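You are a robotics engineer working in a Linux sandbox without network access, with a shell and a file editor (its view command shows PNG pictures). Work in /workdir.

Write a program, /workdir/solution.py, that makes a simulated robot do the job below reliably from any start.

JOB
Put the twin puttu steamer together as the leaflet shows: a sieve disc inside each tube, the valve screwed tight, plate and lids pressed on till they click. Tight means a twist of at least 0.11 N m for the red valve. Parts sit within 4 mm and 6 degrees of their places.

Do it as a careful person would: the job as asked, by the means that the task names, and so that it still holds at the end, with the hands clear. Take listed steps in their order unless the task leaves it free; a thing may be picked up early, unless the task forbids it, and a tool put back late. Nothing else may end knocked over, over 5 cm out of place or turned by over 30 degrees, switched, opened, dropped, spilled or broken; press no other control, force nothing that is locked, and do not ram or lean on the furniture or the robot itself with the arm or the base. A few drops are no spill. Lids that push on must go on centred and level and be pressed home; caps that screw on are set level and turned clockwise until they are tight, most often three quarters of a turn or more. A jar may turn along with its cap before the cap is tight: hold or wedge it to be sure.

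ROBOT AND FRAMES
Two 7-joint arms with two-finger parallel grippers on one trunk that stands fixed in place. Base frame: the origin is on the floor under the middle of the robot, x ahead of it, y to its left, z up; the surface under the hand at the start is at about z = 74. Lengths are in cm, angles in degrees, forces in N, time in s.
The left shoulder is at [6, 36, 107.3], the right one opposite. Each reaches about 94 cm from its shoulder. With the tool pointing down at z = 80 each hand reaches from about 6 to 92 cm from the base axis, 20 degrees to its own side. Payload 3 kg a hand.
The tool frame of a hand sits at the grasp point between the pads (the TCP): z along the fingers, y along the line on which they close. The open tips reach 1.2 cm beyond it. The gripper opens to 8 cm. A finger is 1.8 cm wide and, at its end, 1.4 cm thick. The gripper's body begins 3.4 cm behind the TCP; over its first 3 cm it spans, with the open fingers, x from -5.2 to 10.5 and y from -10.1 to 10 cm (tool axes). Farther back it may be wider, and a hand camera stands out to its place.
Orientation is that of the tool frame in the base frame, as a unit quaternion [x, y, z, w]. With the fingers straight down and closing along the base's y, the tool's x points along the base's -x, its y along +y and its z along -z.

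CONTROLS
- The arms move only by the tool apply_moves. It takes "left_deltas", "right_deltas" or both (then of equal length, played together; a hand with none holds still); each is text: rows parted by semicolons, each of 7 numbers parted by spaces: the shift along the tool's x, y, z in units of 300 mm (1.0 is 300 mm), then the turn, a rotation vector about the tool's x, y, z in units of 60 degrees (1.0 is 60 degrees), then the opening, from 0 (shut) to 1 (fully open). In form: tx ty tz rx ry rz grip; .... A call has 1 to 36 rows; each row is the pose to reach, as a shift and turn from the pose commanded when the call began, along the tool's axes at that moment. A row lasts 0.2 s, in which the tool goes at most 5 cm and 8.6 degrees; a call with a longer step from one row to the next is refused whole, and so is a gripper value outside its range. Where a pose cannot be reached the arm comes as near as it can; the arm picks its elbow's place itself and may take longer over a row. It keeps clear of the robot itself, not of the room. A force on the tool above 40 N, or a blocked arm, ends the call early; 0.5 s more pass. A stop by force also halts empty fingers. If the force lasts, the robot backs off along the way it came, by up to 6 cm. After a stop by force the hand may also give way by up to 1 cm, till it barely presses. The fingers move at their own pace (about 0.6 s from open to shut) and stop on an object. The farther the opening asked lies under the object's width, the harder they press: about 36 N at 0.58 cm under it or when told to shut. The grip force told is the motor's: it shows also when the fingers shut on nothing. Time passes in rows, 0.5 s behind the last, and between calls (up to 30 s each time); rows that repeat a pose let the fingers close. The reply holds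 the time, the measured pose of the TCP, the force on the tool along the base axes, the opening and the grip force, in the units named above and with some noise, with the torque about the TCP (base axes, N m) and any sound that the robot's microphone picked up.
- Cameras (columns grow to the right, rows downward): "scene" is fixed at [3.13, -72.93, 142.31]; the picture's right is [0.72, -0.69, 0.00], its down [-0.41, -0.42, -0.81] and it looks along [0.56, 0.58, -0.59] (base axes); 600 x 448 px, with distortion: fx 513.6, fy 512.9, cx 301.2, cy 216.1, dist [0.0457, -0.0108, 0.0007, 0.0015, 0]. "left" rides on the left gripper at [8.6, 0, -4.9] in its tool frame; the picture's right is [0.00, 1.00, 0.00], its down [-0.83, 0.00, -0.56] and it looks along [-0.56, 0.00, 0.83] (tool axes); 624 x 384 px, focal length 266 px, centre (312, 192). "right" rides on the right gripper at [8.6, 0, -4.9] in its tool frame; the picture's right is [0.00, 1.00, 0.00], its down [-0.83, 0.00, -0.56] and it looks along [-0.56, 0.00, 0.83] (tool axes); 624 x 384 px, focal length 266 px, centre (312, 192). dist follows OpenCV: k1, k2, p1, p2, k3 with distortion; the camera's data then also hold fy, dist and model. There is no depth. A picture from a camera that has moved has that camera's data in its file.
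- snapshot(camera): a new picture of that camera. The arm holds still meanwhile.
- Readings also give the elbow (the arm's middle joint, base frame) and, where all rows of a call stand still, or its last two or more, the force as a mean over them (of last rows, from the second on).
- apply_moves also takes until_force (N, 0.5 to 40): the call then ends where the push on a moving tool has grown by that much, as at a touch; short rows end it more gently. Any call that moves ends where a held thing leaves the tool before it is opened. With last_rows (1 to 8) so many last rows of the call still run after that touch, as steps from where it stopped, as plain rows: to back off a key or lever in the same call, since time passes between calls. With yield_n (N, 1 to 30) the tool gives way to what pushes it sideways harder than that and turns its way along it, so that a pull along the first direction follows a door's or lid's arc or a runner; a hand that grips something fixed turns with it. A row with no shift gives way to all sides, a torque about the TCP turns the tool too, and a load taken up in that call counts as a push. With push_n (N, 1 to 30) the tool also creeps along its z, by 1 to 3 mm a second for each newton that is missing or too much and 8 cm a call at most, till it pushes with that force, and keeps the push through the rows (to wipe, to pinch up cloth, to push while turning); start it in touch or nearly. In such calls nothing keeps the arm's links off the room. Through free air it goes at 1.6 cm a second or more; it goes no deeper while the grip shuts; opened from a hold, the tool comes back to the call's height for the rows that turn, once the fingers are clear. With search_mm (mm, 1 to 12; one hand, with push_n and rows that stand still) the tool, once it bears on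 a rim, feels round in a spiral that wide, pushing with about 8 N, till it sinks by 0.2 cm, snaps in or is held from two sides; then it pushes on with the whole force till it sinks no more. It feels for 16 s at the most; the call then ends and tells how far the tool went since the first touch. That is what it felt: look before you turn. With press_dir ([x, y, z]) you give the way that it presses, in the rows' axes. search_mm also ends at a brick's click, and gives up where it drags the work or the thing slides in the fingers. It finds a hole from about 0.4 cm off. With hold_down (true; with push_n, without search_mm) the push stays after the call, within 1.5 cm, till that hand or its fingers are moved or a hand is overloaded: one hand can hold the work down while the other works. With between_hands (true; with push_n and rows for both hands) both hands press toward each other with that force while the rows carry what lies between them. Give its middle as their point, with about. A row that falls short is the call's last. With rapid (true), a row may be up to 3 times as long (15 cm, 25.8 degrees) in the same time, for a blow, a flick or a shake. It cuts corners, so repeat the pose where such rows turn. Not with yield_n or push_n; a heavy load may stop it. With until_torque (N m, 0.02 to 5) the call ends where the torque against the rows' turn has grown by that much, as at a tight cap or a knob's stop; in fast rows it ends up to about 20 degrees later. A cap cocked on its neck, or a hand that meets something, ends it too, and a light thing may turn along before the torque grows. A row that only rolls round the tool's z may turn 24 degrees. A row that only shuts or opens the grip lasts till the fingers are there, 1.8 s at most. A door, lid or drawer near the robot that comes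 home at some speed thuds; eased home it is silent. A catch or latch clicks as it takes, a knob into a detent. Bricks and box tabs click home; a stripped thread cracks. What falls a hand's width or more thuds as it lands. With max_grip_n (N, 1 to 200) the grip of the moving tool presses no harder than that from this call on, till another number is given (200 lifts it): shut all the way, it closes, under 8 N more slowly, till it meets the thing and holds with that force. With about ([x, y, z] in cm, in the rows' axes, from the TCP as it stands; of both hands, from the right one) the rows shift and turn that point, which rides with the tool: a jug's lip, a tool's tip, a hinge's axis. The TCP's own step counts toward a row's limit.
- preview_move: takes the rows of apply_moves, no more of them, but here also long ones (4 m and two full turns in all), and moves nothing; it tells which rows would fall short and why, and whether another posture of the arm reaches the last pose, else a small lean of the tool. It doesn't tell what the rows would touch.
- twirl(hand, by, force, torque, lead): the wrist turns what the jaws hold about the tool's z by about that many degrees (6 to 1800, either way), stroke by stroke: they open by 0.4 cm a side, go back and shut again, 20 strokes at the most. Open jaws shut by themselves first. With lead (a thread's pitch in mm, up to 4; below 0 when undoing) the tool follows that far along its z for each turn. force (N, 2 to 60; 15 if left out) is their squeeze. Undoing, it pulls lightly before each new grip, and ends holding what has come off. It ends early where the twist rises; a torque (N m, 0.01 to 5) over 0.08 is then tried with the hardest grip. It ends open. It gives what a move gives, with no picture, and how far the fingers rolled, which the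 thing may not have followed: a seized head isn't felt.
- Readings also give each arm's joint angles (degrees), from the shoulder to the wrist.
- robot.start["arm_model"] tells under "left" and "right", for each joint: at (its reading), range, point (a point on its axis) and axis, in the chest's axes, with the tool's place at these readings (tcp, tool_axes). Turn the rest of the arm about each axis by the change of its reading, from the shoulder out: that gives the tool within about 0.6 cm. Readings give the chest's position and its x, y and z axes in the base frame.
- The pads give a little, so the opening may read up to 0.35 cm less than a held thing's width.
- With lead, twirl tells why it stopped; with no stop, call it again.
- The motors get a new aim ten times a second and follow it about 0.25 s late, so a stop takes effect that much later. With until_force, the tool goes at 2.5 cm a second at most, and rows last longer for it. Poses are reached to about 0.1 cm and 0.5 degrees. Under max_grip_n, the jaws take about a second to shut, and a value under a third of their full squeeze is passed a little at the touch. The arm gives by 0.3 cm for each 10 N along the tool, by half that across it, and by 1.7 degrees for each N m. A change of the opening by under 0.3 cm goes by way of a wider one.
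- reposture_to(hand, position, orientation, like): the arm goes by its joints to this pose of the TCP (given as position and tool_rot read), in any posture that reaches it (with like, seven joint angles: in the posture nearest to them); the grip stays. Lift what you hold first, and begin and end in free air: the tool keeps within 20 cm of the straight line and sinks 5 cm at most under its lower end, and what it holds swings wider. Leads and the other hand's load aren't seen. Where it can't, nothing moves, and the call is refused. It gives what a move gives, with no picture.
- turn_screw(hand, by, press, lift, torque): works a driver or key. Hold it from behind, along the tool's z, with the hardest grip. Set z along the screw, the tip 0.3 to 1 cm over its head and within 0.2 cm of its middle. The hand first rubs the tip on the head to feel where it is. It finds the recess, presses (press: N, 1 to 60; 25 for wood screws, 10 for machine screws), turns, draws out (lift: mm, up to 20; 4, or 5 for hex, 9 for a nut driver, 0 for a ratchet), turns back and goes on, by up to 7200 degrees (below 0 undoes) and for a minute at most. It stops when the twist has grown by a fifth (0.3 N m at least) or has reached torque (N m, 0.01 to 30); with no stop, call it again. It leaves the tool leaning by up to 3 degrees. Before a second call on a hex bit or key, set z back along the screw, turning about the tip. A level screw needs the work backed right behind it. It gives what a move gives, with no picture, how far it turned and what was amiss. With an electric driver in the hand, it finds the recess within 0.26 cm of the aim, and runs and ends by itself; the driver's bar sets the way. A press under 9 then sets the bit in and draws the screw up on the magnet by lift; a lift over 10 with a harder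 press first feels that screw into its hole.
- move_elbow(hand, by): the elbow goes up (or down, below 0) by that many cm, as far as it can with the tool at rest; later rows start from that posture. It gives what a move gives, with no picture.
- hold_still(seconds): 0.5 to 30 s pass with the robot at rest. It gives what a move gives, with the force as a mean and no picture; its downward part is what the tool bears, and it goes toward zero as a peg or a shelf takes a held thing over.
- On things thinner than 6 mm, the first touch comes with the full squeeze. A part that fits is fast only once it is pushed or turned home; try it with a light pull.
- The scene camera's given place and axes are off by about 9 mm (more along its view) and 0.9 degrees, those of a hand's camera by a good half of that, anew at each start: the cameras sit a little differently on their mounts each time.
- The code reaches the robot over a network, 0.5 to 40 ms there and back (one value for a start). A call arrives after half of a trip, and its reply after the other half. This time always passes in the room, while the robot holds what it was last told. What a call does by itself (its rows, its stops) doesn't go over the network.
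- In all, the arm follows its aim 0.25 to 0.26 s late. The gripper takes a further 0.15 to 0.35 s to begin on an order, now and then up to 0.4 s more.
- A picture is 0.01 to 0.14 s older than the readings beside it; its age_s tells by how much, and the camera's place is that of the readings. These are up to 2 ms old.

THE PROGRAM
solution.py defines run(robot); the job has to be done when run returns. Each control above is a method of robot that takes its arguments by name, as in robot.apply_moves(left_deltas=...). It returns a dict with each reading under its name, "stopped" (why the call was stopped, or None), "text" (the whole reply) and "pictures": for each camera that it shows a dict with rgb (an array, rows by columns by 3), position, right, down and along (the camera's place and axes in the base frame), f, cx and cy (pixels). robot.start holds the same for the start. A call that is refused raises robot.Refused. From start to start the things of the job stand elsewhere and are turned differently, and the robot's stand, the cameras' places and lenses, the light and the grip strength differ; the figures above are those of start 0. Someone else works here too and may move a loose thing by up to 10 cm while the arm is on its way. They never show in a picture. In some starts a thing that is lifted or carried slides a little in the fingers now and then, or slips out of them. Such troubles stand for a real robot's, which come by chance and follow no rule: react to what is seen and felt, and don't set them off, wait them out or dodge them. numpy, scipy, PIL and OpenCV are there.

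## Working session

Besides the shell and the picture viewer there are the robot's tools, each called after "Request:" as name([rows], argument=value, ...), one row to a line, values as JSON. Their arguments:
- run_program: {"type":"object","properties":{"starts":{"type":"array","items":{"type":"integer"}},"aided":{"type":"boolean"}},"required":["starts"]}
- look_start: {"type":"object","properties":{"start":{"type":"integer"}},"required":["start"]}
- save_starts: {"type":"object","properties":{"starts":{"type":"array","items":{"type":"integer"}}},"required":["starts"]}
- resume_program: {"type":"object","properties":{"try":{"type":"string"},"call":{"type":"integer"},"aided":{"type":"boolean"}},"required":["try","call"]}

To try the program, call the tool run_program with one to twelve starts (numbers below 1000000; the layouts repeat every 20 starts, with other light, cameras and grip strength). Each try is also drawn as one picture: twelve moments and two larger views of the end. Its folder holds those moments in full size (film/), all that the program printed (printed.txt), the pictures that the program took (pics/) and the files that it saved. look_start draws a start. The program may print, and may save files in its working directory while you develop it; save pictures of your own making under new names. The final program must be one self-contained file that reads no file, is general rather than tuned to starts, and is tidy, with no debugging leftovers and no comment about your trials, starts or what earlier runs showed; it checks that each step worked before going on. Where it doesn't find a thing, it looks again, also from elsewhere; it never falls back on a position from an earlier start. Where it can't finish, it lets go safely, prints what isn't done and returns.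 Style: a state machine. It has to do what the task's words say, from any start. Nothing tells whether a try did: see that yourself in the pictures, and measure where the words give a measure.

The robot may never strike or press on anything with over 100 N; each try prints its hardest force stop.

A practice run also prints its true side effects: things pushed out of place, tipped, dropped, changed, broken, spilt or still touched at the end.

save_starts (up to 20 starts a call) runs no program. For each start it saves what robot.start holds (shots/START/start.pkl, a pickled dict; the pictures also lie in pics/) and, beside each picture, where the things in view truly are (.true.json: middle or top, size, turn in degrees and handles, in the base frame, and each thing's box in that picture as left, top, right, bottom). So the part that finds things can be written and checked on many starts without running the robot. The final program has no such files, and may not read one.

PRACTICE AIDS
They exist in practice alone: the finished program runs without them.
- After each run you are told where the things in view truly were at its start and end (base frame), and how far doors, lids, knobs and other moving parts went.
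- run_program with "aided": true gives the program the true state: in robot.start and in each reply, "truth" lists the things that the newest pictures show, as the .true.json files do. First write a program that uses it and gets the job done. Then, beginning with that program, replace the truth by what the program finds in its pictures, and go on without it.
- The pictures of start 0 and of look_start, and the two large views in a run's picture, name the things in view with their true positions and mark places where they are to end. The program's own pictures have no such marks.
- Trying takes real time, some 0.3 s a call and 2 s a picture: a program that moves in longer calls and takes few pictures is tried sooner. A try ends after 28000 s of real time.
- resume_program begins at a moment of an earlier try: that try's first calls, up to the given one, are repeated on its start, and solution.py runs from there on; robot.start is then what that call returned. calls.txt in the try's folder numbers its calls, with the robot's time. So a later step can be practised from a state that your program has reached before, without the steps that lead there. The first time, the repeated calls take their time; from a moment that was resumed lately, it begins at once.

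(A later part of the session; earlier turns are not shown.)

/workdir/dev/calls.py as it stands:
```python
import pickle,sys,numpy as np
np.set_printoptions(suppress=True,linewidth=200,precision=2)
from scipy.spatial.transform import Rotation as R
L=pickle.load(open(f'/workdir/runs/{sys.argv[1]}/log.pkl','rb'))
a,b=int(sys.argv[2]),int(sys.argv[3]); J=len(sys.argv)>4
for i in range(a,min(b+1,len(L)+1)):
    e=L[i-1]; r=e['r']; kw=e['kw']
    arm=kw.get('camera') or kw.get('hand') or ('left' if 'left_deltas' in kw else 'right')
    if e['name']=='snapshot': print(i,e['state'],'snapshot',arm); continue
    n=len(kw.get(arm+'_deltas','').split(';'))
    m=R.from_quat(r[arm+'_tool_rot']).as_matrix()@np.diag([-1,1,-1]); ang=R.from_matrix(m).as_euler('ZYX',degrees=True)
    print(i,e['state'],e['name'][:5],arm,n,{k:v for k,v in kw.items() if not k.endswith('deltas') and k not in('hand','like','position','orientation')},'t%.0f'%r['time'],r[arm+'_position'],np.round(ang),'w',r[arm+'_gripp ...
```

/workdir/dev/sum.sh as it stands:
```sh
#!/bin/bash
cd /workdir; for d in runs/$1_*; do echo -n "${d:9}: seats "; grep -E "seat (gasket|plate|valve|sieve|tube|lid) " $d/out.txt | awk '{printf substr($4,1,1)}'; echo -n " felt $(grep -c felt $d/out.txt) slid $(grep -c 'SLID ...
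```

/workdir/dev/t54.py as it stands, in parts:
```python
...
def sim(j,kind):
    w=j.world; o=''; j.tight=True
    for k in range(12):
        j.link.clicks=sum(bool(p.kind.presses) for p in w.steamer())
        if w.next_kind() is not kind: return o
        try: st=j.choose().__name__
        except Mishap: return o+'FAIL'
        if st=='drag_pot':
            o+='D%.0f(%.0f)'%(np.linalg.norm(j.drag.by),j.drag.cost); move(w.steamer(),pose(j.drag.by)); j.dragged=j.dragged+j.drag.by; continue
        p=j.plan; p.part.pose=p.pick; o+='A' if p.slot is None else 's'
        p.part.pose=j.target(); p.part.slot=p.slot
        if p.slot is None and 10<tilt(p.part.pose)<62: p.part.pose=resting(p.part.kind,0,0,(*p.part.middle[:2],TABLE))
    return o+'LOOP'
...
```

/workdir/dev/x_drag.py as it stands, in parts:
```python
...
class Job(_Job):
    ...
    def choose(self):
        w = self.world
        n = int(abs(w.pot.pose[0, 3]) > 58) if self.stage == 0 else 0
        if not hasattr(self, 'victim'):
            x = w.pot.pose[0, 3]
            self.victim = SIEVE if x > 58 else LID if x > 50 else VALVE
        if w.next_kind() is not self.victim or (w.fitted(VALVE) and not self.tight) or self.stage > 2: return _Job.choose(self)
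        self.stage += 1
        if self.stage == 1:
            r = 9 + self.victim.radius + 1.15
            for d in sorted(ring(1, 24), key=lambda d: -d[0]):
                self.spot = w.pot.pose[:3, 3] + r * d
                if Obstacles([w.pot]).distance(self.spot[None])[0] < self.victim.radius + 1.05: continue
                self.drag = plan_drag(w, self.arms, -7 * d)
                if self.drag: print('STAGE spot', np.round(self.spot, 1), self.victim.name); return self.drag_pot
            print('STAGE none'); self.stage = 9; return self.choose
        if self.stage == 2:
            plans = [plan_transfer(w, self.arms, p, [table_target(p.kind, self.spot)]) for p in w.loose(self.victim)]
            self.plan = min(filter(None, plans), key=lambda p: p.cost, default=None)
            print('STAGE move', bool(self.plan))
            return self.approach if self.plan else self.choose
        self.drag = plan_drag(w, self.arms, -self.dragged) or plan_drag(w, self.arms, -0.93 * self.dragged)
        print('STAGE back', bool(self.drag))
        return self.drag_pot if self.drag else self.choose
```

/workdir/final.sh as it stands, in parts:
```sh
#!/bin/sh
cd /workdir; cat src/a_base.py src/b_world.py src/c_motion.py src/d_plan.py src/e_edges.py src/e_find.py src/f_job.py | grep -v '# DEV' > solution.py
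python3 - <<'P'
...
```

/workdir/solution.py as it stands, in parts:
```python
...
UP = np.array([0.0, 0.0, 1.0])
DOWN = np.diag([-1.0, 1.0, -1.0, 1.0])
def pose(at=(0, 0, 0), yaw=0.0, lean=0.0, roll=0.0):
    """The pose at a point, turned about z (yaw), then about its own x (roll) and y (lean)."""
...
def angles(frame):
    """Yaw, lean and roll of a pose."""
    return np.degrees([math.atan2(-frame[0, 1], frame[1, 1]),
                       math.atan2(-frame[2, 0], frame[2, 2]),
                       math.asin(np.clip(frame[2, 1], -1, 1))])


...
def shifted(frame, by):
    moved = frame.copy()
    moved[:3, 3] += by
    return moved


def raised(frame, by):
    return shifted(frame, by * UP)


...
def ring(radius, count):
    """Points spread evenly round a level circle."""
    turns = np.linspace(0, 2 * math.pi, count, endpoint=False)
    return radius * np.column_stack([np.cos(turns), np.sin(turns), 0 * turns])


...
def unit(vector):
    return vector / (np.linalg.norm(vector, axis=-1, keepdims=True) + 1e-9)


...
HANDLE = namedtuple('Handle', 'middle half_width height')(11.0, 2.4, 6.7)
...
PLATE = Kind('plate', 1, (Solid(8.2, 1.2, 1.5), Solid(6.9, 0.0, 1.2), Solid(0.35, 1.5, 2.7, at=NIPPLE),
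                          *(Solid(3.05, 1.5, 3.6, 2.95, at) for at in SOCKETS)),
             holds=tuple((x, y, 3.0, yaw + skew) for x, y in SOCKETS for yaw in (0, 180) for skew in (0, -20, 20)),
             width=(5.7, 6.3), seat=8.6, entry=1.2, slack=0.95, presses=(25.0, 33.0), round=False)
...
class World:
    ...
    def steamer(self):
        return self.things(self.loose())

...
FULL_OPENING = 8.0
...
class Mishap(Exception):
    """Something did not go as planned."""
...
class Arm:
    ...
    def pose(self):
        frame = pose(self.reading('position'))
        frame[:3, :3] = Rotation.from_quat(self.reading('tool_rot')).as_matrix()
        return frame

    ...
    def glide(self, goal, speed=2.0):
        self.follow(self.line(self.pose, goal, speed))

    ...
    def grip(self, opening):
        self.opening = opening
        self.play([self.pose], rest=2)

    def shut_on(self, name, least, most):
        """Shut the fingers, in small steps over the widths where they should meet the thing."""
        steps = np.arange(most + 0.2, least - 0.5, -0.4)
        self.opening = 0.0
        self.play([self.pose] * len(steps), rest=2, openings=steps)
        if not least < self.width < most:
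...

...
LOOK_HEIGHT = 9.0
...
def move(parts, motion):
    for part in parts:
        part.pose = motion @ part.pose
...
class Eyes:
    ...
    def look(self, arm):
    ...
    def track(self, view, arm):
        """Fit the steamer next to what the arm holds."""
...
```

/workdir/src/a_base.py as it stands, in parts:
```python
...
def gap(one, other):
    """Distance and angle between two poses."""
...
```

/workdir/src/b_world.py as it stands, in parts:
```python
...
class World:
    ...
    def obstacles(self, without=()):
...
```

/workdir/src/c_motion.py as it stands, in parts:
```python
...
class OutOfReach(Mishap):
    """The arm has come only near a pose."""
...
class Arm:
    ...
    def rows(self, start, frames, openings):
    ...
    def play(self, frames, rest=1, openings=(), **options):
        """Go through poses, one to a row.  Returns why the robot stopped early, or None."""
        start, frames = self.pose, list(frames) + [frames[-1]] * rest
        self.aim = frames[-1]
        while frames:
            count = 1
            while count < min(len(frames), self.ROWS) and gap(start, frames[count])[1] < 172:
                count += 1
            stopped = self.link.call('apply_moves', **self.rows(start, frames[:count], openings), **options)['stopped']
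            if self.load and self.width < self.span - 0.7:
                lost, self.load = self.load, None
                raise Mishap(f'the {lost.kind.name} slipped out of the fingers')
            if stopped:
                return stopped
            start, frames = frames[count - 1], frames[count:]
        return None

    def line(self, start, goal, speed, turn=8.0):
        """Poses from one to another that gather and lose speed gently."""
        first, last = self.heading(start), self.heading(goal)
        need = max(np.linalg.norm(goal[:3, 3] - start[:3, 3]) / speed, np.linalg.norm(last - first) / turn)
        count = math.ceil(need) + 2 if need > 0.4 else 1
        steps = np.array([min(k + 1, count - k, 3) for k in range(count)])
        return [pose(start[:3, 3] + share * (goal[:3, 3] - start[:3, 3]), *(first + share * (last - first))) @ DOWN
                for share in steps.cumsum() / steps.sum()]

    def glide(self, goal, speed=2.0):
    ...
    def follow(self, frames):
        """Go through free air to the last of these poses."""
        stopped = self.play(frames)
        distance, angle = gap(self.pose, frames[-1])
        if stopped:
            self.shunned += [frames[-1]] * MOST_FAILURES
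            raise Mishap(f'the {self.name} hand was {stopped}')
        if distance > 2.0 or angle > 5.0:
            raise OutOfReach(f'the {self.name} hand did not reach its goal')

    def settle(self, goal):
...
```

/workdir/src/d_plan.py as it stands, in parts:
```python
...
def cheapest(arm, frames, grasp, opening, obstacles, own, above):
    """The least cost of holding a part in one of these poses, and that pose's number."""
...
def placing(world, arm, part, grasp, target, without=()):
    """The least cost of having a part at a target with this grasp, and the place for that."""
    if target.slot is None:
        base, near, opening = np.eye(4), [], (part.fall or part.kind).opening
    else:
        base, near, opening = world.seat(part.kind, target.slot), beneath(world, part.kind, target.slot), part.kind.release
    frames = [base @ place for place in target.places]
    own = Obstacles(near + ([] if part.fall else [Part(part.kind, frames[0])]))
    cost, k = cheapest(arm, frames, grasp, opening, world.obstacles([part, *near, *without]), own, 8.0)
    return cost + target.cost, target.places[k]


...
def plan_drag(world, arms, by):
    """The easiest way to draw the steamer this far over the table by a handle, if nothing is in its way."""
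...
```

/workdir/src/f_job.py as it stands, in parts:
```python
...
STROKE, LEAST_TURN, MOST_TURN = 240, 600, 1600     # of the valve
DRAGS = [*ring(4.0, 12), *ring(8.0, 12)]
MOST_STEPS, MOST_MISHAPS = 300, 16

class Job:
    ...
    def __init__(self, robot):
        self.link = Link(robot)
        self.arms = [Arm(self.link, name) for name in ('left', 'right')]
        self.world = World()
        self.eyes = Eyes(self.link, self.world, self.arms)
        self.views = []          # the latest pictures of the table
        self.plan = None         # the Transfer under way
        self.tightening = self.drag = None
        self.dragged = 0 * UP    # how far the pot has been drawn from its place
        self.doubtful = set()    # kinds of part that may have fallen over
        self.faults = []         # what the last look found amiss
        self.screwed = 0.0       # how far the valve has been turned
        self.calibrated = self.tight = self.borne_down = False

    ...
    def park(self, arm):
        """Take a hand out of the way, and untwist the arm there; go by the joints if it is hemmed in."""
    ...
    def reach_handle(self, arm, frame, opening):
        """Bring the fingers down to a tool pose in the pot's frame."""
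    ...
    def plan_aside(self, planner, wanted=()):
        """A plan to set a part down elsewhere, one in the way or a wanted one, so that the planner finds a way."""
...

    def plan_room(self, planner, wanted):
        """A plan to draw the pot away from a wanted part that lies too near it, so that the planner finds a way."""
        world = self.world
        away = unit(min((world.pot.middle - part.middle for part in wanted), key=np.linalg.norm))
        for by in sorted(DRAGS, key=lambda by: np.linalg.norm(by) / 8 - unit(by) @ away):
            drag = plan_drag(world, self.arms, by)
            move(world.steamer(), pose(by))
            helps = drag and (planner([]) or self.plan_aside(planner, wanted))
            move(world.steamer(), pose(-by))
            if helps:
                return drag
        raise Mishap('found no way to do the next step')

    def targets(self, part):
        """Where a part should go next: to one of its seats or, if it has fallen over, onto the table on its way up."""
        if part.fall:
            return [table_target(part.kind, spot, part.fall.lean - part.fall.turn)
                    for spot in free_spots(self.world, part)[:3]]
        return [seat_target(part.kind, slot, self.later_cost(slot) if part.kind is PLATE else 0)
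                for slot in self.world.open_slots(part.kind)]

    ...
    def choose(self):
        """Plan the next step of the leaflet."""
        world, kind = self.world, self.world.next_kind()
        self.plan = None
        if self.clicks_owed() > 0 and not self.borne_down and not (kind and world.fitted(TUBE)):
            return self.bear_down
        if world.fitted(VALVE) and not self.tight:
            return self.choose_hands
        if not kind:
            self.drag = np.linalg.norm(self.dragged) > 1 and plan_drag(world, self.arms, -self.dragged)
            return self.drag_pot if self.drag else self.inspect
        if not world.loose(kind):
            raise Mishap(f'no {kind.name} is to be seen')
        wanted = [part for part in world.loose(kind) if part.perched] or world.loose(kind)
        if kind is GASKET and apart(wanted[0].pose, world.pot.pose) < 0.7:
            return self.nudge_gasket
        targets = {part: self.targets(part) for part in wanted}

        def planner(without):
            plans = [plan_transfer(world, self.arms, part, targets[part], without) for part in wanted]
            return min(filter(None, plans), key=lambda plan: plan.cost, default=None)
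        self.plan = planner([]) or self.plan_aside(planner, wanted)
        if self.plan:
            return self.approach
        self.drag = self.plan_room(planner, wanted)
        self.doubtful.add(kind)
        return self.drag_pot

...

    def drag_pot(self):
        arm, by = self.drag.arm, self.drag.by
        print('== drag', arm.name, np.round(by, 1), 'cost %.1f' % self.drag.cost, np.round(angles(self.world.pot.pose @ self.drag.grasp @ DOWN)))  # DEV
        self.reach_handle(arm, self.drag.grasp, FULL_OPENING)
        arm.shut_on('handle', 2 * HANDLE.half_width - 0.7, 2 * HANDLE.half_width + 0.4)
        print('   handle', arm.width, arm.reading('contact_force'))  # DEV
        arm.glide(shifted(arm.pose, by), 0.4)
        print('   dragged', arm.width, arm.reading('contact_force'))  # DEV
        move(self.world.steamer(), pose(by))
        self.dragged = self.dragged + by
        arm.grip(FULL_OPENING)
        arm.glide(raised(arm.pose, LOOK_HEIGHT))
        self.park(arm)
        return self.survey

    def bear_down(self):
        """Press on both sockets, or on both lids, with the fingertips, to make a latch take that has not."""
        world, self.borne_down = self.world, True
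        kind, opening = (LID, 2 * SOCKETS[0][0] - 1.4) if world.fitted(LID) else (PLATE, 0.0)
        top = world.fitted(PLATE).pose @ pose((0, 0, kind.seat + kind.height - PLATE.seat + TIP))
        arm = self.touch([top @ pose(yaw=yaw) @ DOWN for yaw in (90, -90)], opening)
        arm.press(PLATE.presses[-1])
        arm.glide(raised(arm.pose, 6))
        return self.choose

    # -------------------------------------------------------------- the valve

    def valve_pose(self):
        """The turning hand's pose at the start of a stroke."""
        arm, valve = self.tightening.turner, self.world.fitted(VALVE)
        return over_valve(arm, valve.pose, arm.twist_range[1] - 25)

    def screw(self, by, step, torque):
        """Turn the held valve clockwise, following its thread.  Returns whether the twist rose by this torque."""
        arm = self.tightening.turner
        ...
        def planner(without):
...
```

```bash
cd /workdir && sed -n '/^\[291 /,/^\[330 /p' runs/045_start247/out.txt | cut -c1-160 | head -60
```

```text
[291 618s]    locate ['lid'] 1 score 0.79 [-0.04 -0.02  0.09] turn 0.4 
[291 618s]    home lid True [-0.04 -0.02  0.09] tilt 0.4
[291 618s]    locate ['lid'] 1 score 0.78 [0.01 0.03 0.  ] turn 0.0 
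[291 618s] == lid left 1 cost 7.2 [-150.  -24.    0.] [-124.  -24.    0.]
[294 629s]    locate ['lid'] 1 score 0.80 [ 0.11 -0.01  0.  ] turn 0.0 
[296 631s]    locate ['lid'] 1 score 0.61 [0.09 0.05 0.  ] turn 0.0 
[300 637s]    locate ['lid'] 1 score 0.48 [ 0.21 -0.12 -0.  ] turn 0.0 
[302 643s]       true held tube lid [-0.32 -0.15  0.07] 0
[302 643s]    hold lid was 0.22
[302 643s]    locate ['pot', 'gasket'] 9 score 0.65 [ 0.04 -0.04  0.  ] turn 0.4 
[302 643s]    locate ['plate'] 1 score 0.49 [-0.04 -0.   -0.06] turn 0.2 
[304 645s]       true held tube lid [-0.29 -0.17  0.14] 0
[304 645s]    hold lid was 0.21
[304 645s]    locate ['pot', 'gasket'] 9 score 0.60 [-0.01 -0.02  0.  ] turn 0.4 
[304 645s]    locate ['plate'] 1 score 0.51 [-0.03 -0.   -0.04] turn 0.5 
[304 645s]    locate ['tube'] 1 score 0.77 [0.03 0.01 0.  ] turn 0.0 
[306 648s]    seat lid off [ 0.06 -0.05  1.02] [0.1, -0.2, 0.3]
[308 649s]       true held tube lid [-0.39 -0.15  0.07] 1
[308 649s]    hold lid was 0.23
[308 649s]    locate ['pot', 'gasket'] 9 score 0.59 [ 0.04  0.   -0.  ] turn 0.2 
[308 649s]    locate ['plate'] 1 score 0.49 [-0.    0.02 -0.01] turn 0.2 
[308 649s]    locate ['tube'] 1 score 0.77 [ 0.   -0.01  0.  ] turn 0.0 
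[310 652s]    seat lid off [ 0.03 -0.1   1.04] [-0.2, 0.0, -0.1]
[312 653s]       true held tube lid [-0.37 -0.13  0.14] 0
[312 653s]    hold lid was 0.23
[312 653s]    locate ['pot', 'gasket'] 9 score 0.60 [-0.04 -0.06  0.  ] turn 0.2 
[312 653s]    locate ['plate'] 1 score 0.50 [-0.    0.02 -0.01] turn 0.1 
[312 653s]    locate ['tube'] 1 score 0.79 [-0.   -0.01  0.  ] turn 0.0 
[314 656s]    seat lid off [0.19 0.01 1.06] [-1.0, -0.7, 0.4]
[316 657s]       true held tube lid [-0.35 -0.11  0.12] 0
[316 657s]    hold lid was 0.26
[316 657s]    locate ['pot', 'gasket'] 9 score 0.60 [ 0.02 -0.    0.  ] turn 0.2 
[316 657s]    locate ['plate'] 1 score 0.49 [0.01 0.02 0.  ] turn 0.3 
[316 657s]    locate ['tube'] 1 score 0.79 [-0.01  0.01  0.  ] turn 0.0 
[318 660s]    seat lid off [-0.05  0.16  1.03] [0.5, -0.6, 0.3]
[320 661s]       true held tube lid [-0.36 -0.15  0.1 ] 0
[320 661s]    hold lid was 0.26
[320 661s]    locate ['pot', 'gasket'] 9 score 0.59 [-0.02 -0.03  0.  ] turn 0.2 
[320 661s]    locate ['plate'] 1 score 0.49 [0.01 0.02 0.01] turn 0.2 
[320 661s]    locate ['tube'] 1 score 0.78 [0.01 0.01 0.  ] turn 0.0 
[322 664s]    seat lid off [-0.2  -0.07  1.03] [0.2, 0.3, 0.4]
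[324 665s]       true held tube lid [-0.29 -0.17  0.05] 0
[324 665s]    hold lid was 0.21
[324 665s]    locate ['pot', 'gasket'] 9 score 0.59 [ 0.02  0.01 -0.  ] turn 0.3 
[324 665s]    locate ['plate'] 1 score 0.47 [-0.    0.02 -0.02] turn 0.3 
[324 665s]    locate ['tube'] 1 score 0.77 [ 0. -0.  0.] turn 0.0 
[326 668s]    seat lid off [ 0.02 -0.2   1.04] [0.7, -0.3, -0.8]
[326 668s] seat: the lid does not go in
[328 675s]       true held tube lid [-0.31 -0.1   0.08] 0
[328 675s]    hold lid was 0.48
[328 675s]       SLID score 0.58 [ 0.06 -0.06 -0.02] [ 0.3  1.3 -0.1]
[328 675s]       SLID score 0.62 [ 0.05 -0.09 -0.01] [ 0.2  1.2 -0.1]
[345 705s]    locate ['pot', 'gasket'] 9 score 0.64 [-0.   -0.04  0.  ] turn 0.3 
[345 705s]    locate ['plate'] 1 score 0.60 [-0.01  0.06  0.1 ] turn 0.1 
[345 705s]     lid 0.92 [68.4 35.9 75.5] tilt 0  False
[350 721s]     lid 0.89 [68.4 36.  75.5] tilt 0  False
[350 721s] == lid left 1 cost 0.0 [-0.  0. -0.] [-34.   0.  -0.]
[352 726s]    locate ['lid'] 1 score 0.89 [-0.06  0.02  0.  ] turn 0.0 
[354 727s]    locate ['lid'] 1 score 0.82 [-0.02 -0.01  0.  ] turn 0.0 
[358 732s]    locate ['lid'] 1 score 0.64 [-0.02  0.08  0.  ] turn 0.0 
```

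```bash
cd /workdir && grep -E "^ *33[2-4]\b" runs/045_start243/calls.txt | cut -c1-300; cat > dev/t55.py <<'E'
import pickle,glob,numpy as np,sys
from scipy.spatial.transform import Rotation as R
n=0; D=[]
for f in sorted(glob.glob('runs/0[34]*/log.pkl')):
    L=pickle.load(open(f,'rb')); last={}
    for i,e in enumerate(L):
        r=e['r']
        if e['name']=='apply_moves' and not r.get('stopped') and len(e['kw'])==1:
            k=list(e['kw'])[0]; a=k[:-7]; rows=e['kw'][k].split(';')
            if a in last and len(rows)==36 and i+1<len(L) and k in L[i+1]['kw']:
                v=np.array(rows[-1].split(),float); p,q=last[a]; goal=p+q.apply(v[:3]*30); gq=q*R.from_rotvec(v[3:6]*60,degrees=True)
                d=np.linalg.norm(goal-r[a+'_position']); an=np.degrees((gq.inv()*R.from_quat(r[a+'_tool_rot'])).magnitude()); D.append((d,an))
                if d>0.7 or an>3: print(f[5:-8],i+1,e['state'],a,'%.1f cm %.1f deg'%(d,an),[k for k in r if 'short' in k or 'reach' in k])
        for a in ('left','right'):
            if a+'_position' in r: last[a]=np.array(r[a+'_position']),R.from_quat(r[a+'_tool_rot'])
D=np.array(D); print(len(D),np.percentile(D,[50,90,99],axis=0))
E
python3 dev/t55.py
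```

```text
332 731.2 s snapshot
333 739.1 s apply_moves
334 741.4 s apply_moves
045_start243 333 bring right 3.0 cm 4.4 deg ['right hand out of reach, approached as far as the arm can']
045_start243 335 recover right 1.9 cm 0.9 deg []
54 [[0.20993485 0.31385443]
 [0.34943043 0.51347896]
 [2.40914417 2.57179097]]
```

```bash
cd /workdir && (python3 dev/tplan.py $(seq 0 19) > /tmp/before.txt 2>&1); python3 - <<'E'
def sub(f,a,b):
    s=open(f).read(); assert s.count(a)==1,(f,a,s.count(a)); open(f,'w').write(s.replace(a,b))
P='src/d_plan.py'; M='src/c_motion.py'
sub(P,"""    cost, k = cheapest(arm, frames, grasp, opening, world.obstacles([part, *near, *without]), own, 8.0)
""","""    above = max(8.0, part.kind.height + 2)
    cost, k = cheapest(arm, frames, grasp, opening, world.obstacles([part, *near, *without]), own, above)
""")
sub(M,"""            start, frames = frames[count - 1], frames[count:]
        return None
""",'''            start, frames = frames[count - 1], frames[count:]
            if frames and self.miss(start, 4.5, 8.0) > 0.6:
                start, frames = self.pose, [start] + frames
        return None

    def miss(self, goal, most_distance, most_angle):
        """How far the tool is from a pose that it should have reached."""
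        distance, angle = gap(self.pose, goal)
        if distance > most_distance or angle > most_angle:
            raise OutOfReach(f'the {self.name} hand did not reach its goal')
        return distance
''')
sub(M,"""        distance, angle = gap(self.pose, frames[-1])
        if stopped:""","""        if stopped:""")
sub(M,"""        if distance > 2.0 or angle > 5.0:
            raise OutOfReach(f'the {self.name} hand did not reach its goal')
""","""        self.miss(frames[-1], 2.0, 5.0)
""")
E
python3 dev/tplan.py $(seq 0 19) > /tmp/after.txt 2>&1; for f in before after; do echo $f; sed -E 's/ [0-9.]+s / /' /tmp/$f.txt | awk -F'|' '{o=substr($1,1,3); for(i=1;i<=NF;i++) if($i ~ /t:|ASIDE|FAIL/) o=o"|"$i; print o}' > /tmp/$f.s; done; paste /tmp/before.s /tmp/after.s | column -t -s$'\t'
```

```text
before
after
bash: column: command not found
```

```bash
cd /workdir && paste /tmp/before.s /tmp/after.s; cat /tmp/after.txt | cut -c1-220 | head -5
```

```text
0 9| t:r -0 c0.1 | t:r -0 c0.4 	0 9| t:r -0 c0.1 | t:r -0 c0.4 
1 9| t:r -0 c0.1 | t:r -0 c0.3 	1 9| t:r -0 c0.1 | t:r -0 c0.9 
2 9| t:r -0 c0.1 | t:r -0 c0.1 	2 9| t:r -0 c0.1 | t:r -0 c0.1 
3 9| t:r -12 c1.6 | t:r -24 c6.6 	3 9| t:l -12 c2.2 | t:r -24 c7.6 
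4 9| t:r -0 c0.0 | t:r -0 c0.4 	4 9| t:l -0 c0.1 | t:r -0 c0.9 
5 9| t:r -0 c0.1 | t:r -12 c3.4 	5 9| t:r -0 c0.2 | t:r -12 c3.4 
6 9| t:r -0 c0.1 | t:r -0 c0.6 	6 9| t:r -0 c0.1 | t:r -0 c1.3 
7 9| t:r -0 c0.1 | t:r -0 c0.5 	7 9| t:r -0 c0.1 | t:r -0 c0.5 
8 9| t:r -0 c0.1 | t:r -0 c0.5 	8 9| t:r -0 c0.1 | t:r -0 c0.5 
9 9| ASIDE t:l -0 c0.1 | t:r -0 c0.1 | t:l -0 c0.4 	9 9| ASIDE t:l -0 c0.1 | t:r -0 c0.1 | t:l -0 c0.4 
10 | t:r -0 c0.0 | t:r -0 c0.5 	10 | t:r -0 c0.0 | t:r -0 c0.5 
11 | t:l -0 c0.1 | t:r -0 c0.4 	11 | t:l -0 c0.1 | t:r -0 c0.4 
12 | t:r -0 c0.1 | t:r -0 c1.0 	12 | t:r -0 c0.1 | t:l -12 c2.1 
13 | t:l -0 c0.1 | t:r -0 c0.6 	13 | t:l -0 c0.1 | t:r -0 c0.6 
14 | t:r -0 c0.1 | t:l -0 c0.2 	14 | t:r -0 c0.1 | t:l -0 c0.2 
15 | t:l -0 c0.1 | t:l -0 c0.6 	15 | t:l -0 c0.1 | t:r -0 c0.6 
16 | t:r -0 c0.0 | t:r -0 c0.3 	16 | t:r -0 c0.0 | t:r -0 c0.3 
17 | t:r -0 c0.1 | t:l -0 c1.6 	17 | t:r -0 c0.1 | t:l -0 c1.6 
18 | t:r -0 c0.1 | t:r -0 c0.8 	18 | t:r -0 c0.1 | t:r -0 c0.8 
19 | t:r -0 c0.1 | t:r -12 c1.9 	19 | t:r -0 c0.1 | t:r -12 c1.9 
0 9 True 2.7s g:r -0 c0.3 | p:l -0 c5.3 | v:l -0 c0.2 | H:l lean-28 c4.3 | s:l -0 c0.1 | s:l -0 c0.2 | t:r -0 c0.1 | t:r -0 c0.4 | l:r -0 c0.1 | l:r -0 c0.1
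1 9 True 4.1s g:r -0 c0.1 | p:r -0 c4.3 | v:l -12 c4.4 | H:l lean-35 c3.6 | s:l -0 c0.1 | s:r -0 c0.2 | t:r -0 c0.1 | t:r -0 c0.9 | l:r -0 c0.1 | l:r 12 c3.4
2 9 True 3.0s g:r -0 c0.1 | p:l -0 c8.7 | v:l -0 c1.3 | H:l lean-35 c7.1 | s:l -0 c0.1 | s:r -0 c0.4 | t:r -0 c0.1 | t:r -0 c0.1 | l:r -0 c0.1 | l:r -0 c0.1
3 9 True 3.7s g:r -0 c4.1 | p:l -0 c5.1 | v:l -0 c1.0 | H:r lean-28 c4.3 | s:l -0 c0.1 | s:l -12 c1.9 | t:l -12 c2.2 | t:r -24 c7.6 | l:l -0 c0.6 | l:r -12 c2.0
4 9 True 3.7s g:r -0 c0.2 | p:l -0 c9.3 | v:l -0 c0.1 | H:l lean-28 c8.0 | s:l -0 c2.3 | s:l -12 c3.9 | t:l -0 c0.1 | t:r -0 c0.9 | l:r -0 c0.1 | l:r -0 c0.1
```

```bash
cd /workdir && python3 - <<'E'
def sub(f,a,b):
    s=open(f).read(); assert s.count(a)==1,(f,a,s.count(a)); open(f,'w').write(s.replace(a,b))
J='src/f_job.py'
sub(J,"""        self.dragged = 0 * UP    # how far the pot has been drawn from its place
""","""        self.pot_place = None    # where the pot stood before it was drawn aside
""")
s=open(J).read(); a=s.index('    def plan_room'); b=s.index('    def targets')
open(J,'w').write(s[:a]+'''    def plan_room(self, planner, wanted):
        """A plan to draw the pot away from a wanted part that lies beside it, so that the planner finds a way."""
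        world = self.world
        away = min((world.pot.middle - part.middle for part in wanted), key=np.linalg.norm)
        beside = math.hypot(*away[:2]) > PLATE.radius
        for by in sorted(DRAGS, key=lambda by: np.linalg.norm(by) / 8 - unit(by) @ unit(away)) if beside else ():
            drag = plan_drag(world, self.arms, by)
            move(world.steamer(), pose(by))
            helps = drag and (planner([]) or self.plan_aside(planner, wanted))
            move(world.steamer(), pose(-by))
            if helps:
                return drag
        raise Mishap('found no way to do the next step')

'''+s[b:])
sub(J,'''        if not kind:
            self.drag = np.linalg.norm(self.dragged) > 1 and plan_drag(world, self.arms, -self.dragged)
            return self.drag_pot if self.drag else self.inspect
''','''        if not kind:
            return self.inspect if self.pot_place is None else self.return_pot
''')
s=open(J).read(); a=s.index('    def drag_pot'); b=s.index('    def bear_down')
s=s[:a]+s[b:]
mark='    # -------------------------------------------------------------- the valve\n'
assert s.count(mark)==1
s=s.replace(mark,'''    # -------------------------------------------------------------- moving the pot

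    def drag_pot(self):
        arm, by = self.drag.arm, self.drag.by
        print('== drag', arm.name, np.round(by, 1), 'cost %.1f' % self.drag.cost, np.round(angles(self.world.pot.pose @ self.drag.grasp @ DOWN)))  # DEV
        if self.pot_place is None:
            self.pot_place = self.world.pot.middle
        self.reach_handle(arm, self.drag.grasp, FULL_OPENING)
        arm.shut_on('handle', 2 * HANDLE.half_width - 0.5, 2 * HANDLE.half_width + 0.4)
        arm.glide(shifted(arm.pose, by), 0.4)
        move(self.world.steamer(), pose(by))
        arm.grip(FULL_OPENING)
        arm.glide(raised(arm.pose, LOOK_HEIGHT))
        view = self.eyes.look(arm)
        self.park(arm)
        self.eyes.track(view, arm)
        return self.survey

    def return_pot(self):
        way = (self.pot_place - self.world.pot.middle) * (1, 1, 0)
        self.drag = np.linalg.norm(way) > 2 and plan_drag(self.world, self.arms, way)
        return self.drag_pot if self.drag else self.inspect

'''+mark)
open(J,'w').write(s)
sub(J,"DRAGS = [*ring(4.0, 12), *ring(8.0, 12)]\n","DRAGS = [*ring(4.0, 12), *ring(8.0, 12)]           # ways to draw the pot aside\n")
E
sed -i 's/; j.dragged=j.dragged+j.drag.by//' dev/t54.py
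python3 - <<'E'
s=open('/workdir/dev/x_drag.py').read()
s=s.replace("        self.drag = plan_drag(w, self.arms, -self.dragged) or plan_drag(w, self.arms, -0.93 * self.dragged)","        way = (self.pot_place - w.pot.middle) * (1, 1, 0); self.drag = plan_drag(w, self.arms, way) or plan_drag(w, self.arms, 0.93 * way)")
open('/workdir/dev/x_drag.py','w').write(s)
E
./final.sh; diff sol_042.py solution.py; cp solution.py sol_046.py; dev/exp.sh dev/x_drag.py
```

```text
 1906 10873 92824 solution.py
0
463a464,465
>             if frames and self.miss(start, 4.5, 8.0) > 0.6:
>                 start, frames = self.pose, [start] + frames
465a468,474
>     def miss(self, goal, most_distance, most_angle):
>         """How far the tool is from a pose that it should have reached."""
>         distance, angle = gap(self.pose, goal)
>         if distance > most_distance or angle > most_angle:
>             raise OutOfReach(f'the {self.name} hand did not reach its goal')
>         return distance
> 
481d489
<         distance, angle = gap(self.pose, frames[-1])
485,486c493
<         if distance > 2.0 or angle > 5.0:
<             raise OutOfReach(f'the {self.name} hand did not reach its goal')
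---
>         self.miss(frames[-1], 2.0, 5.0)
583a591
> HANDLE_LEANS = (-16, -22, -28, -35, -43, -52)
591a600
> Drag = namedtuple('Drag', 'cost arm grasp by')
667c676,677
<     cost, k = cheapest(arm, frames, grasp, opening, world.obstacles([part, *near, *without]), own, 8.0)
---
>     above = max(8.0, part.kind.height + 2)
>     cost, k = cheapest(arm, frames, grasp, opening, world.obstacles([part, *near, *without]), own, above)
697c707
<     for yaw, skew, lean in itertools.product((0, 180), range(-40, 41, 10), (-16, -22, -28, -35, -43, -52)):
---
>     for yaw, skew, lean in itertools.product((0, 180), range(-40, 41, 10), HANDLE_LEANS):
737a748,767
> def plan_drag(world, arms, by):
>     """The easiest way to draw the steamer this far over the table by a handle, if nothing is in its way."""
>     pot, around, own = world.pot, world.obstacles(world.steamer()), Obstacles(world.steamer())
>     outside = carry(pot.pose, np.vstack([pot.outline(), ring(POT.solids[0].radius, 48) + UP]))
>     for thing in [Obstacles([part]) for part in world.loose()] + [Obstacles([], world.leaflet)]:
>         room = [thing.distance(outside + share * by).min() for share in np.linspace(0, 1, 6)]
>         if min(room) < min(room[0], 1.0):
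>             return None
>     best = None
>     for arm, yaw, flip, lean in itertools.product(arms, (0, 180), (0, 180), HANDLE_LEANS):
>         grasp = pose(yaw=yaw) @ pose((-HANDLE.middle, 0, HANDLE.height - 0.3), 0, lean) @ pose(yaw=flip) @ DOWN
>         frame = pot.pose @ grasp
>         cost = (pose_cost(arm, frame, FULL_OPENING, around, own, 12.0)
>                 + pose_cost(arm, shifted(frame, by), FULL_OPENING, around, around, 12.0)
>                 + max(0, 2.5 - arm.room(frame, own)[0]) + flip / 90)
>         if cost < (best.cost if best else math.inf):
>             best = Drag(cost, arm, grasp, by)
>     return best
> 
> 
1342a1373
> DRAGS = [*ring(4.0, 12), *ring(8.0, 12)]           # ways to draw the pot aside
1356c1387,1388
<         self.tightening = None
---
>         self.tightening = self.drag = None
>         self.pot_place = None    # where the pot stood before it was drawn aside
1450a1483,1490
>     def reach_handle(self, arm, frame, opening):
>         """Bring the fingers down to a tool pose in the pot's frame."""
>         self.park(self.other(arm))
>         arm.opening = opening
>         self.go(arm, raised(self.world.pot.pose @ frame, LOOK_HEIGHT))
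>         self.check_steamer(arm)
>         arm.descend(self.world.pot.pose @ frame)
> 
1466,1467c1506,1507
<     def make_room(self, planner, wanted=()):
<         """Plan to set a part down elsewhere, one in the way or a wanted one, so that the planner finds a way."""
---
>     def plan_aside(self, planner, wanted=()):
>         """A plan to set a part down elsewhere, one in the way or a wanted one, so that the planner finds a way."""
1486,1488c1526,1542
<                 self.plan = helpful and plan_transfer(world, self.arms, part, [Target(None, helpful)])
<                 if self.plan:
<                     return self.approach
---
>                 plan = helpful and plan_transfer(world, self.arms, part, [Target(None, helpful)])
>                 if plan:
>                     return plan
>         return None
> 
>     def plan_room(self, planner, wanted):
>         """A plan to draw the pot away from a wanted part that lies beside it, so that the planner finds a way."""
>         world = self.world
>         away = min((world.pot.middle - part.middle for part in wanted), key=np.linalg.norm)
>         beside = math.hypot(*away[:2]) > PLATE.radius
>         for by in sorted(DRAGS, key=lambda by: np.linalg.norm(by) / 8 - unit(by) @ unit(away)) if beside else ():
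>             drag = plan_drag(world, self.arms, by)
>             move(world.steamer(), pose(by))
>             helps = drag and (planner([]) or self.plan_aside(planner, wanted))
>             move(world.steamer(), pose(-by))
>             if helps:
>                 return drag
1566c1620
<             return self.inspect
---
>             return self.inspect if self.pot_place is None else self.return_pot
1577,1578c1631,1636
<         self.plan = planner([])
<         return self.approach if self.plan else self.make_room(planner, wanted)
---
>         self.plan = planner([]) or self.plan_aside(planner, wanted)
>         if self.plan:
>             return self.approach
>         self.drag = self.plan_room(planner, wanted)
>         self.doubtful.add(kind)
>         return self.drag_pot
1682a1741,1762
>     # -------------------------------------------------------------- moving the pot
> 
>     def drag_pot(self):
>         arm, by = self.drag.arm, self.drag.by
>         if self.pot_place is None:
>             self.pot_place = self.world.pot.middle
>         self.reach_handle(arm, self.drag.grasp, FULL_OPENING)
>         arm.shut_on('handle', 2 * HANDLE.half_width - 0.5, 2 * HANDLE.half_width + 0.4)
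>         arm.glide(shifted(arm.pose, by), 0.4)
>         move(self.world.steamer(), pose(by))
>         arm.grip(FULL_OPENING)
>         arm.glide(raised(arm.pose, LOOK_HEIGHT))
>         view = self.eyes.look(arm)
>         self.park(arm)
>         self.eyes.track(view, arm)
>         return self.survey
> 
>     def return_pot(self):
>         way = (self.pot_place - self.world.pot.middle) * (1, 1, 0)
>         self.drag = np.linalg.norm(way) > 2 and plan_drag(self.world, self.arms, way)
>         return self.drag_pot if self.drag else self.inspect
> 
1701,1702c1781,1785
<         with suppress(Mishap):
<             return self.wedge_pot if self.tightening else self.make_room(planner)
---
>         if self.tightening:
>             return self.wedge_pot
>         self.plan = self.plan_aside(planner)
>         if self.plan:
>             return self.approach
1709,1714c1792
<         holder, wedge = self.tightening.holder, self.world.pot.pose @ self.tightening.wedge
<         self.park(self.tightening.turner)
<         holder.opening = 0.0
<         self.go(holder, raised(wedge, LOOK_HEIGHT))
<         self.check_steamer(holder)
<         holder.descend(wedge)
---
>         self.reach_handle(self.tightening.holder, self.tightening.wedge, 0.0)
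python3.13: No module named pyflakes
```

Request:
run_program(starts=[243,262], aided=true)

```text
start 243: the program ran to its end; ended at 784 s after 369 calls; force stops 0; side effects: none; picture: runs/046_start243/film.png
truly, at the start (base frame, cm): puttu pot middle [69.5, 12.5, 78.7], turned 79.0 degrees; orange gasket middle [79.1, -14.1, 74.8], turned -89.0 degrees; sieve disc middle [51.2, 20.7, 75.8], turned 106.0 degrees; puttu tube middle [64.4, -17.4, 80.7], turned -47.0 degrees; sieve disc middle [83.5, 43.8, 75.8], turned -113.0 degrees; puttu tube middle [76.5, -28.0, 80.7], turned -107.0 degrees; socket plate middle [53.3, 38.6, 75.8], turned -170.0 degrees; red valve middle [68.4, 33.0, 75.3], turned -109.0 degrees; tube lid middle [51.2, -23.9, 75.5], turned -74.0 degrees; tube lid middle [52.0, -33.8, 75.5], turned 138.0 degrees
truly, at the end (base frame, cm): puttu pot middle [69.6, 13.3, 78.7], turned 73.0 degrees; orange gasket middle [69.7, 13.4, 83.0], turned -14.0 degrees; puttu tube middle [68.3, 9.7, 90.9], turned -20.0 degrees; puttu tube middle [70.9, 16.8, 90.9], turned -65.0 degrees; socket plate middle [69.6, 13.3, 84.4], turned 72.0 degrees; red valve middle [75.1, 11.5, 85.5], turned -99.0 degrees; tube lid middle [68.3, 9.7, 98.3], turned -78.0 degrees; tube lid middle [70.9, 16.8, 98.3], turned 179.0 degrees

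start 262: the program ran to its end; ended at 738 s after 363 calls; force stops 0; side effects: none; picture: runs/046_start262/film.png
truly, at the start (base frame, cm): puttu pot middle [43.1, -10.2, 78.7], turned 36.0 degrees; orange gasket middle [73.8, -25.2, 74.8], turned -90.0 degrees; sieve disc middle [76.5, -11.2, 75.8], turned 127.0 degrees; puttu tube middle [63.5, 3.7, 80.7], turned -98.0 degrees; sieve disc middle [62.1, 38.0, 75.8], turned -80.0 degrees; puttu tube middle [68.1, -46.0, 80.7], turned 38.0 degrees; socket plate middle [64.6, 20.4, 75.8], turned 88.0 degrees; red valve middle [82.2, 31.7, 75.3], turned 55.0 degrees; tube lid middle [42.4, -38.9, 75.5], turned -56.0 degrees; tube lid middle [53.2, -32.6, 75.5], turned -6.0 degrees; leaflet middle [91.2, -3.7, 87.3], turned -90.0 degrees
truly, at the end (base frame, cm): puttu pot middle [43.8, -10.0, 78.7], turned 29.0 degrees; orange gasket middle [43.9, -9.9, 83.0], turned -60.0 degrees; puttu tube middle [47.2, -8.2, 90.9], turned -115.0 degrees; puttu tube middle [40.4, -11.7, 90.9], turned 81.0 degrees; socket plate middle [43.8, -10.0, 84.4], turned 28.0 degrees; red valve middle [46.5, -15.1, 85.5], turned 49.0 degrees; tube lid middle [47.2, -8.2, 98.3], turned -28.0 degrees; tube lid middle [40.4, -11.7, 98.3], turned 37.0 degrees
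```

```bash
cd /workdir && cp sol_046.py solution.py; dev/sum.sh 046; for d in runs/046_*; do echo $d; grep -E -A4 "== drag" $d/out.txt | grep -E "drag|'pot'" | cut -c1-130; grep "== tube" $d/out.txt; done
```

```text
start243: seats gpvssttll felt 1 slid 5 press 1 369 OK|369 END wall 815 cpu 59 rss 232|
start262: seats gpvssttll felt 1 slid 3 press 1 94 approach: the left hand did not reach its goal|138 approach: the left hand did not reach its goal|157 approach: the left hand did not reach its goal|363 OK|363 END wall 782 cpu 54 rss 239|
runs/046_start243
[127 280s] == drag right [-7. -0. -0.] cost 2.8 [ 74. -22.   0.]
[137 306s]    locate ['pot', 'gasket'] 4 score 0.55 [-0.02  0.12 -0.  ] turn 0.3 
[149 322s]    locate ['pot', 'gasket'] 4 score 0.75 [ 0.01 -0.09  0.  ] turn 0.7 
[173 380s] == drag right [ 7.  0. -0.] cost 2.8 [ 74. -22.  -0.]
[185 414s]    locate ['pot', 'gasket'] 4 score 0.56 [-0.28 -0.04 -0.  ] turn 1.6 
[197 431s]    locate ['pot', 'gasket'] 4 score 0.77 [ 0.03 -0.11  0.  ] turn 0.3 
[217 470s] == drag right [-8.  0.  0.] cost 2.9 [ 74. -16.  -0.]
[228 508s]    locate ['pot', 'gasket'] 5 score 0.62 [-0.09  0.13 -0.  ] turn 0.4 
[240 525s]    locate ['pot', 'gasket'] 5 score 0.73 [ 0.02 -0.07 -0.  ] turn 0.3 
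[339 711s] == drag left [ 8.3  0.1 -0. ] cost 2.9 [-107.  -35.    0.]
[350 743s]    locate ['pot', 'gasket'] 10 score 0.59 [-0.41 -0.07 -0.  ] turn 1.2 
[362 760s]    locate ['pot', 'gasket'] 10 score 0.72 [-0.02 -0.08  0.  ] turn 0.2 
[263 569s] == tube right 1 cost 0.7 [15. -0.  0.] [43.  0. -0.]
[283 608s] == tube right 0 cost 4.5 [ -0. -12.  -0.] [ 42. -12.  -0.]
runs/046_start262
[69 146s] == drag right [-7. -0. -0.] cost 3.8 [34. 16.  0.]
[80 178s]    locate ['pot', 'gasket'] 3 score 0.65 [-0.01 -0.08 -0.  ] turn 0.2 
[92 194s]    locate ['pot', 'gasket'] 3 score 0.68 [-0.06  0.06  0.  ] turn 0.3 
[112 238s] == drag right [7.1 0.  0. ] cost 3.8 [33. 16.  0.]
[124 267s]    locate ['pot', 'gasket'] 3 score 0.62 [-0.15  0.12 -0.  ] turn 1.3 
[136 284s]    locate ['pot', 'gasket'] 3 score 0.66 [-0.01  0.03  0.  ] turn 0.2 
[280 580s] == tube left 0 cost 0.1 [-30.  -0.   0.] [-48.  -0.  -0.]
[300 618s] == tube right 1 cost 0.2 [-15.  -0.  -0.] [27.  0. -0.]
```

```bash
cd /workdir && grep -E "== valve|STAGE|did not reach" runs/046_start262/out.txt; for r in "93 96" "137 140" "155 158"; do python3 dev/calls.py 046_start262 $r j | cut -c1-260; echo; done; grep -h "== valve" runs/0[34]*_start{22,42,62,82,102,122,222}/out.txt 2>/dev/null
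```

```text
[69 146s] STAGE spot [ 54.4 -10.1  74. ] valve
[92 194s] STAGE move True
[92 194s] == valve left None cost 2.5 [ 0. -0.  0.] [180.  -0.   0.]
[94 205s] approach: the left hand did not reach its goal
[112 238s] STAGE back True
[136 284s] == valve left 0 cost 1.6 [-30.  -0.   0.] [-58.   0.  -0.]
[138 294s] approach: the left hand did not reach its goal
[156 326s] == valve left 0 cost 1.7 [30. -0. -0.] [-58.   0.  -0.]
[157 329s] approach: the left hand did not reach its goal
[175 365s] == valve left 0 cost 1.8 [-60.  -0.   0.] [-58.  -0.  -0.]
93 approach apply right 16 {} t202 [42.14, -46.1, 106.2] [0. 0. 0.] w 7.98 F [-1.1, 0.5, 0.0] T [-0.04, 0.03, 0.02]   ([-21.7, -30.0, 5.6, 149.5, 3.5, 60.8, -18.6], [-1.45, -31.92, 138.64])
94 approach apply left 18 {} t205 [81.68, 31.39, 112.4] [-0.  0. -0.] w 5.5 F [-0.5, 0.0, -0.5] T [-0.01, 0.01, 0.01]   ([-2.3, 56.1, 21.3, 25.1, -17.4, 100.4, 6.7], [36.75, 34.29, 118.72])
95 recover apply left 18 {} t210 [42.06, 45.98, 105.98] [-0.  0.  0.] w 5.5 F [0.3, 0.6, -0.4] T [-0.01, 0.0, -0.01]   ([-34.0, -31.5, 17.5, 149.9, 10.1, 61.0, -24.0], [-0.82, 28.85, 138.23])
96 survey apply left 11 {} t212 [49.76, 39.96, 112.34] [ 0. 20. -0.] w 8.01 F [0.9, -0.2, 0.0] T [0.02, 0.03, -0.01]   ([-32.9, -9.3, 26.6, 117.7, 1.9, 90.2, -7.2], [9.78, 34.38, 139.44])

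137 approach apply right 16 {} t292 [42.27, -45.92, 106.19] [0. 0. 0.] w 8.01 F [0.4, 0.0, -0.5] T [0.01, 0.0, 0.0]   ([-15.3, -29.9, 0.0, 149.7, 0.0, 60.3, -15.5], [-2.37, -33.53, 139.02])
138 approach apply left 18 {} t294 [81.59, 30.9, 112.09] [-29.   1.  -0.] w 5.49 F [-0.2, 0.7, -0.7] T [-0.01, 0.02, 0.0]   ([0.1, 55.3, 13.2, 25.9, -10.9, 100.2, -23.2], [36.59, 34.0, 118.63])
139 recover apply left 18 {} t299 [41.89, 46.13, 106.1] [-0.  0.  0.] w 5.49 F [-0.6, 0.0, -0.3] T [-0.02, -0.03, 0.01]   ([-17.4, -30.6, 1.7, 150.3, 0.7, 60.2, -16.6], [-2.35, 33.08, 138.48])
140 survey apply left 11 {} t301 [49.96, 40.01, 112.28] [ 0. 20. -0.] w 7.98 F [1.3, -0.4, 0.8] T [-0.01, 0.01, -0.02]   ([-14.2, -7.9, 9.1, 117.2, -0.3, 90.4, -5.1], [10.0, 35.88, 139.76])

155 examine apply left 22 {} t326 [77.82, 29.04, 112.05] [29. 12. -0.] w 7.98 F [-0.9, 0.9, -0.4] T [0.0, 0.0, 0.02]   ([0.8, 54.3, 9.3, 26.1, -0.8, 109.2, 35.6], [36.21, 34.0, 118.95])
156 examine snapshot left
157 approach apply left 14 {} t329 [79.99, 30.4, 112.01] [29.  5. -0.] w 5.5 F [0.4, 0.6, -0.9] T [-0.03, -0.02, -0.03]   ([1.5, 56.8, 7.6, 22.1, -3.2, 105.6, 34.5], [36.75, 34.12, 117.86])
158 recover apply left 17 {} t333 [42.02, 45.87, 105.92] [0. 0. 0.] w 5.5 F [-0.1, 0.4, -0.2] T [-0.02, 0.01, -0.01]   ([-11.0, -30.3, -4.1, 150.3, -2.5, 60.0, -13.3], [-2.74, 35.23, 138.72])

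[68 147s] == valve left 0 cost 1.4 [-0. -0.  0.] [-55.   0.  -0.]
[90 193s] == valve left 0 cost 1.3 [ 0. -0.  0.] [-55.   0.  -0.]
[181 516s] == valve right 0 cost 0.1 [60.  0. -0.] [30.  0.  0.]
```

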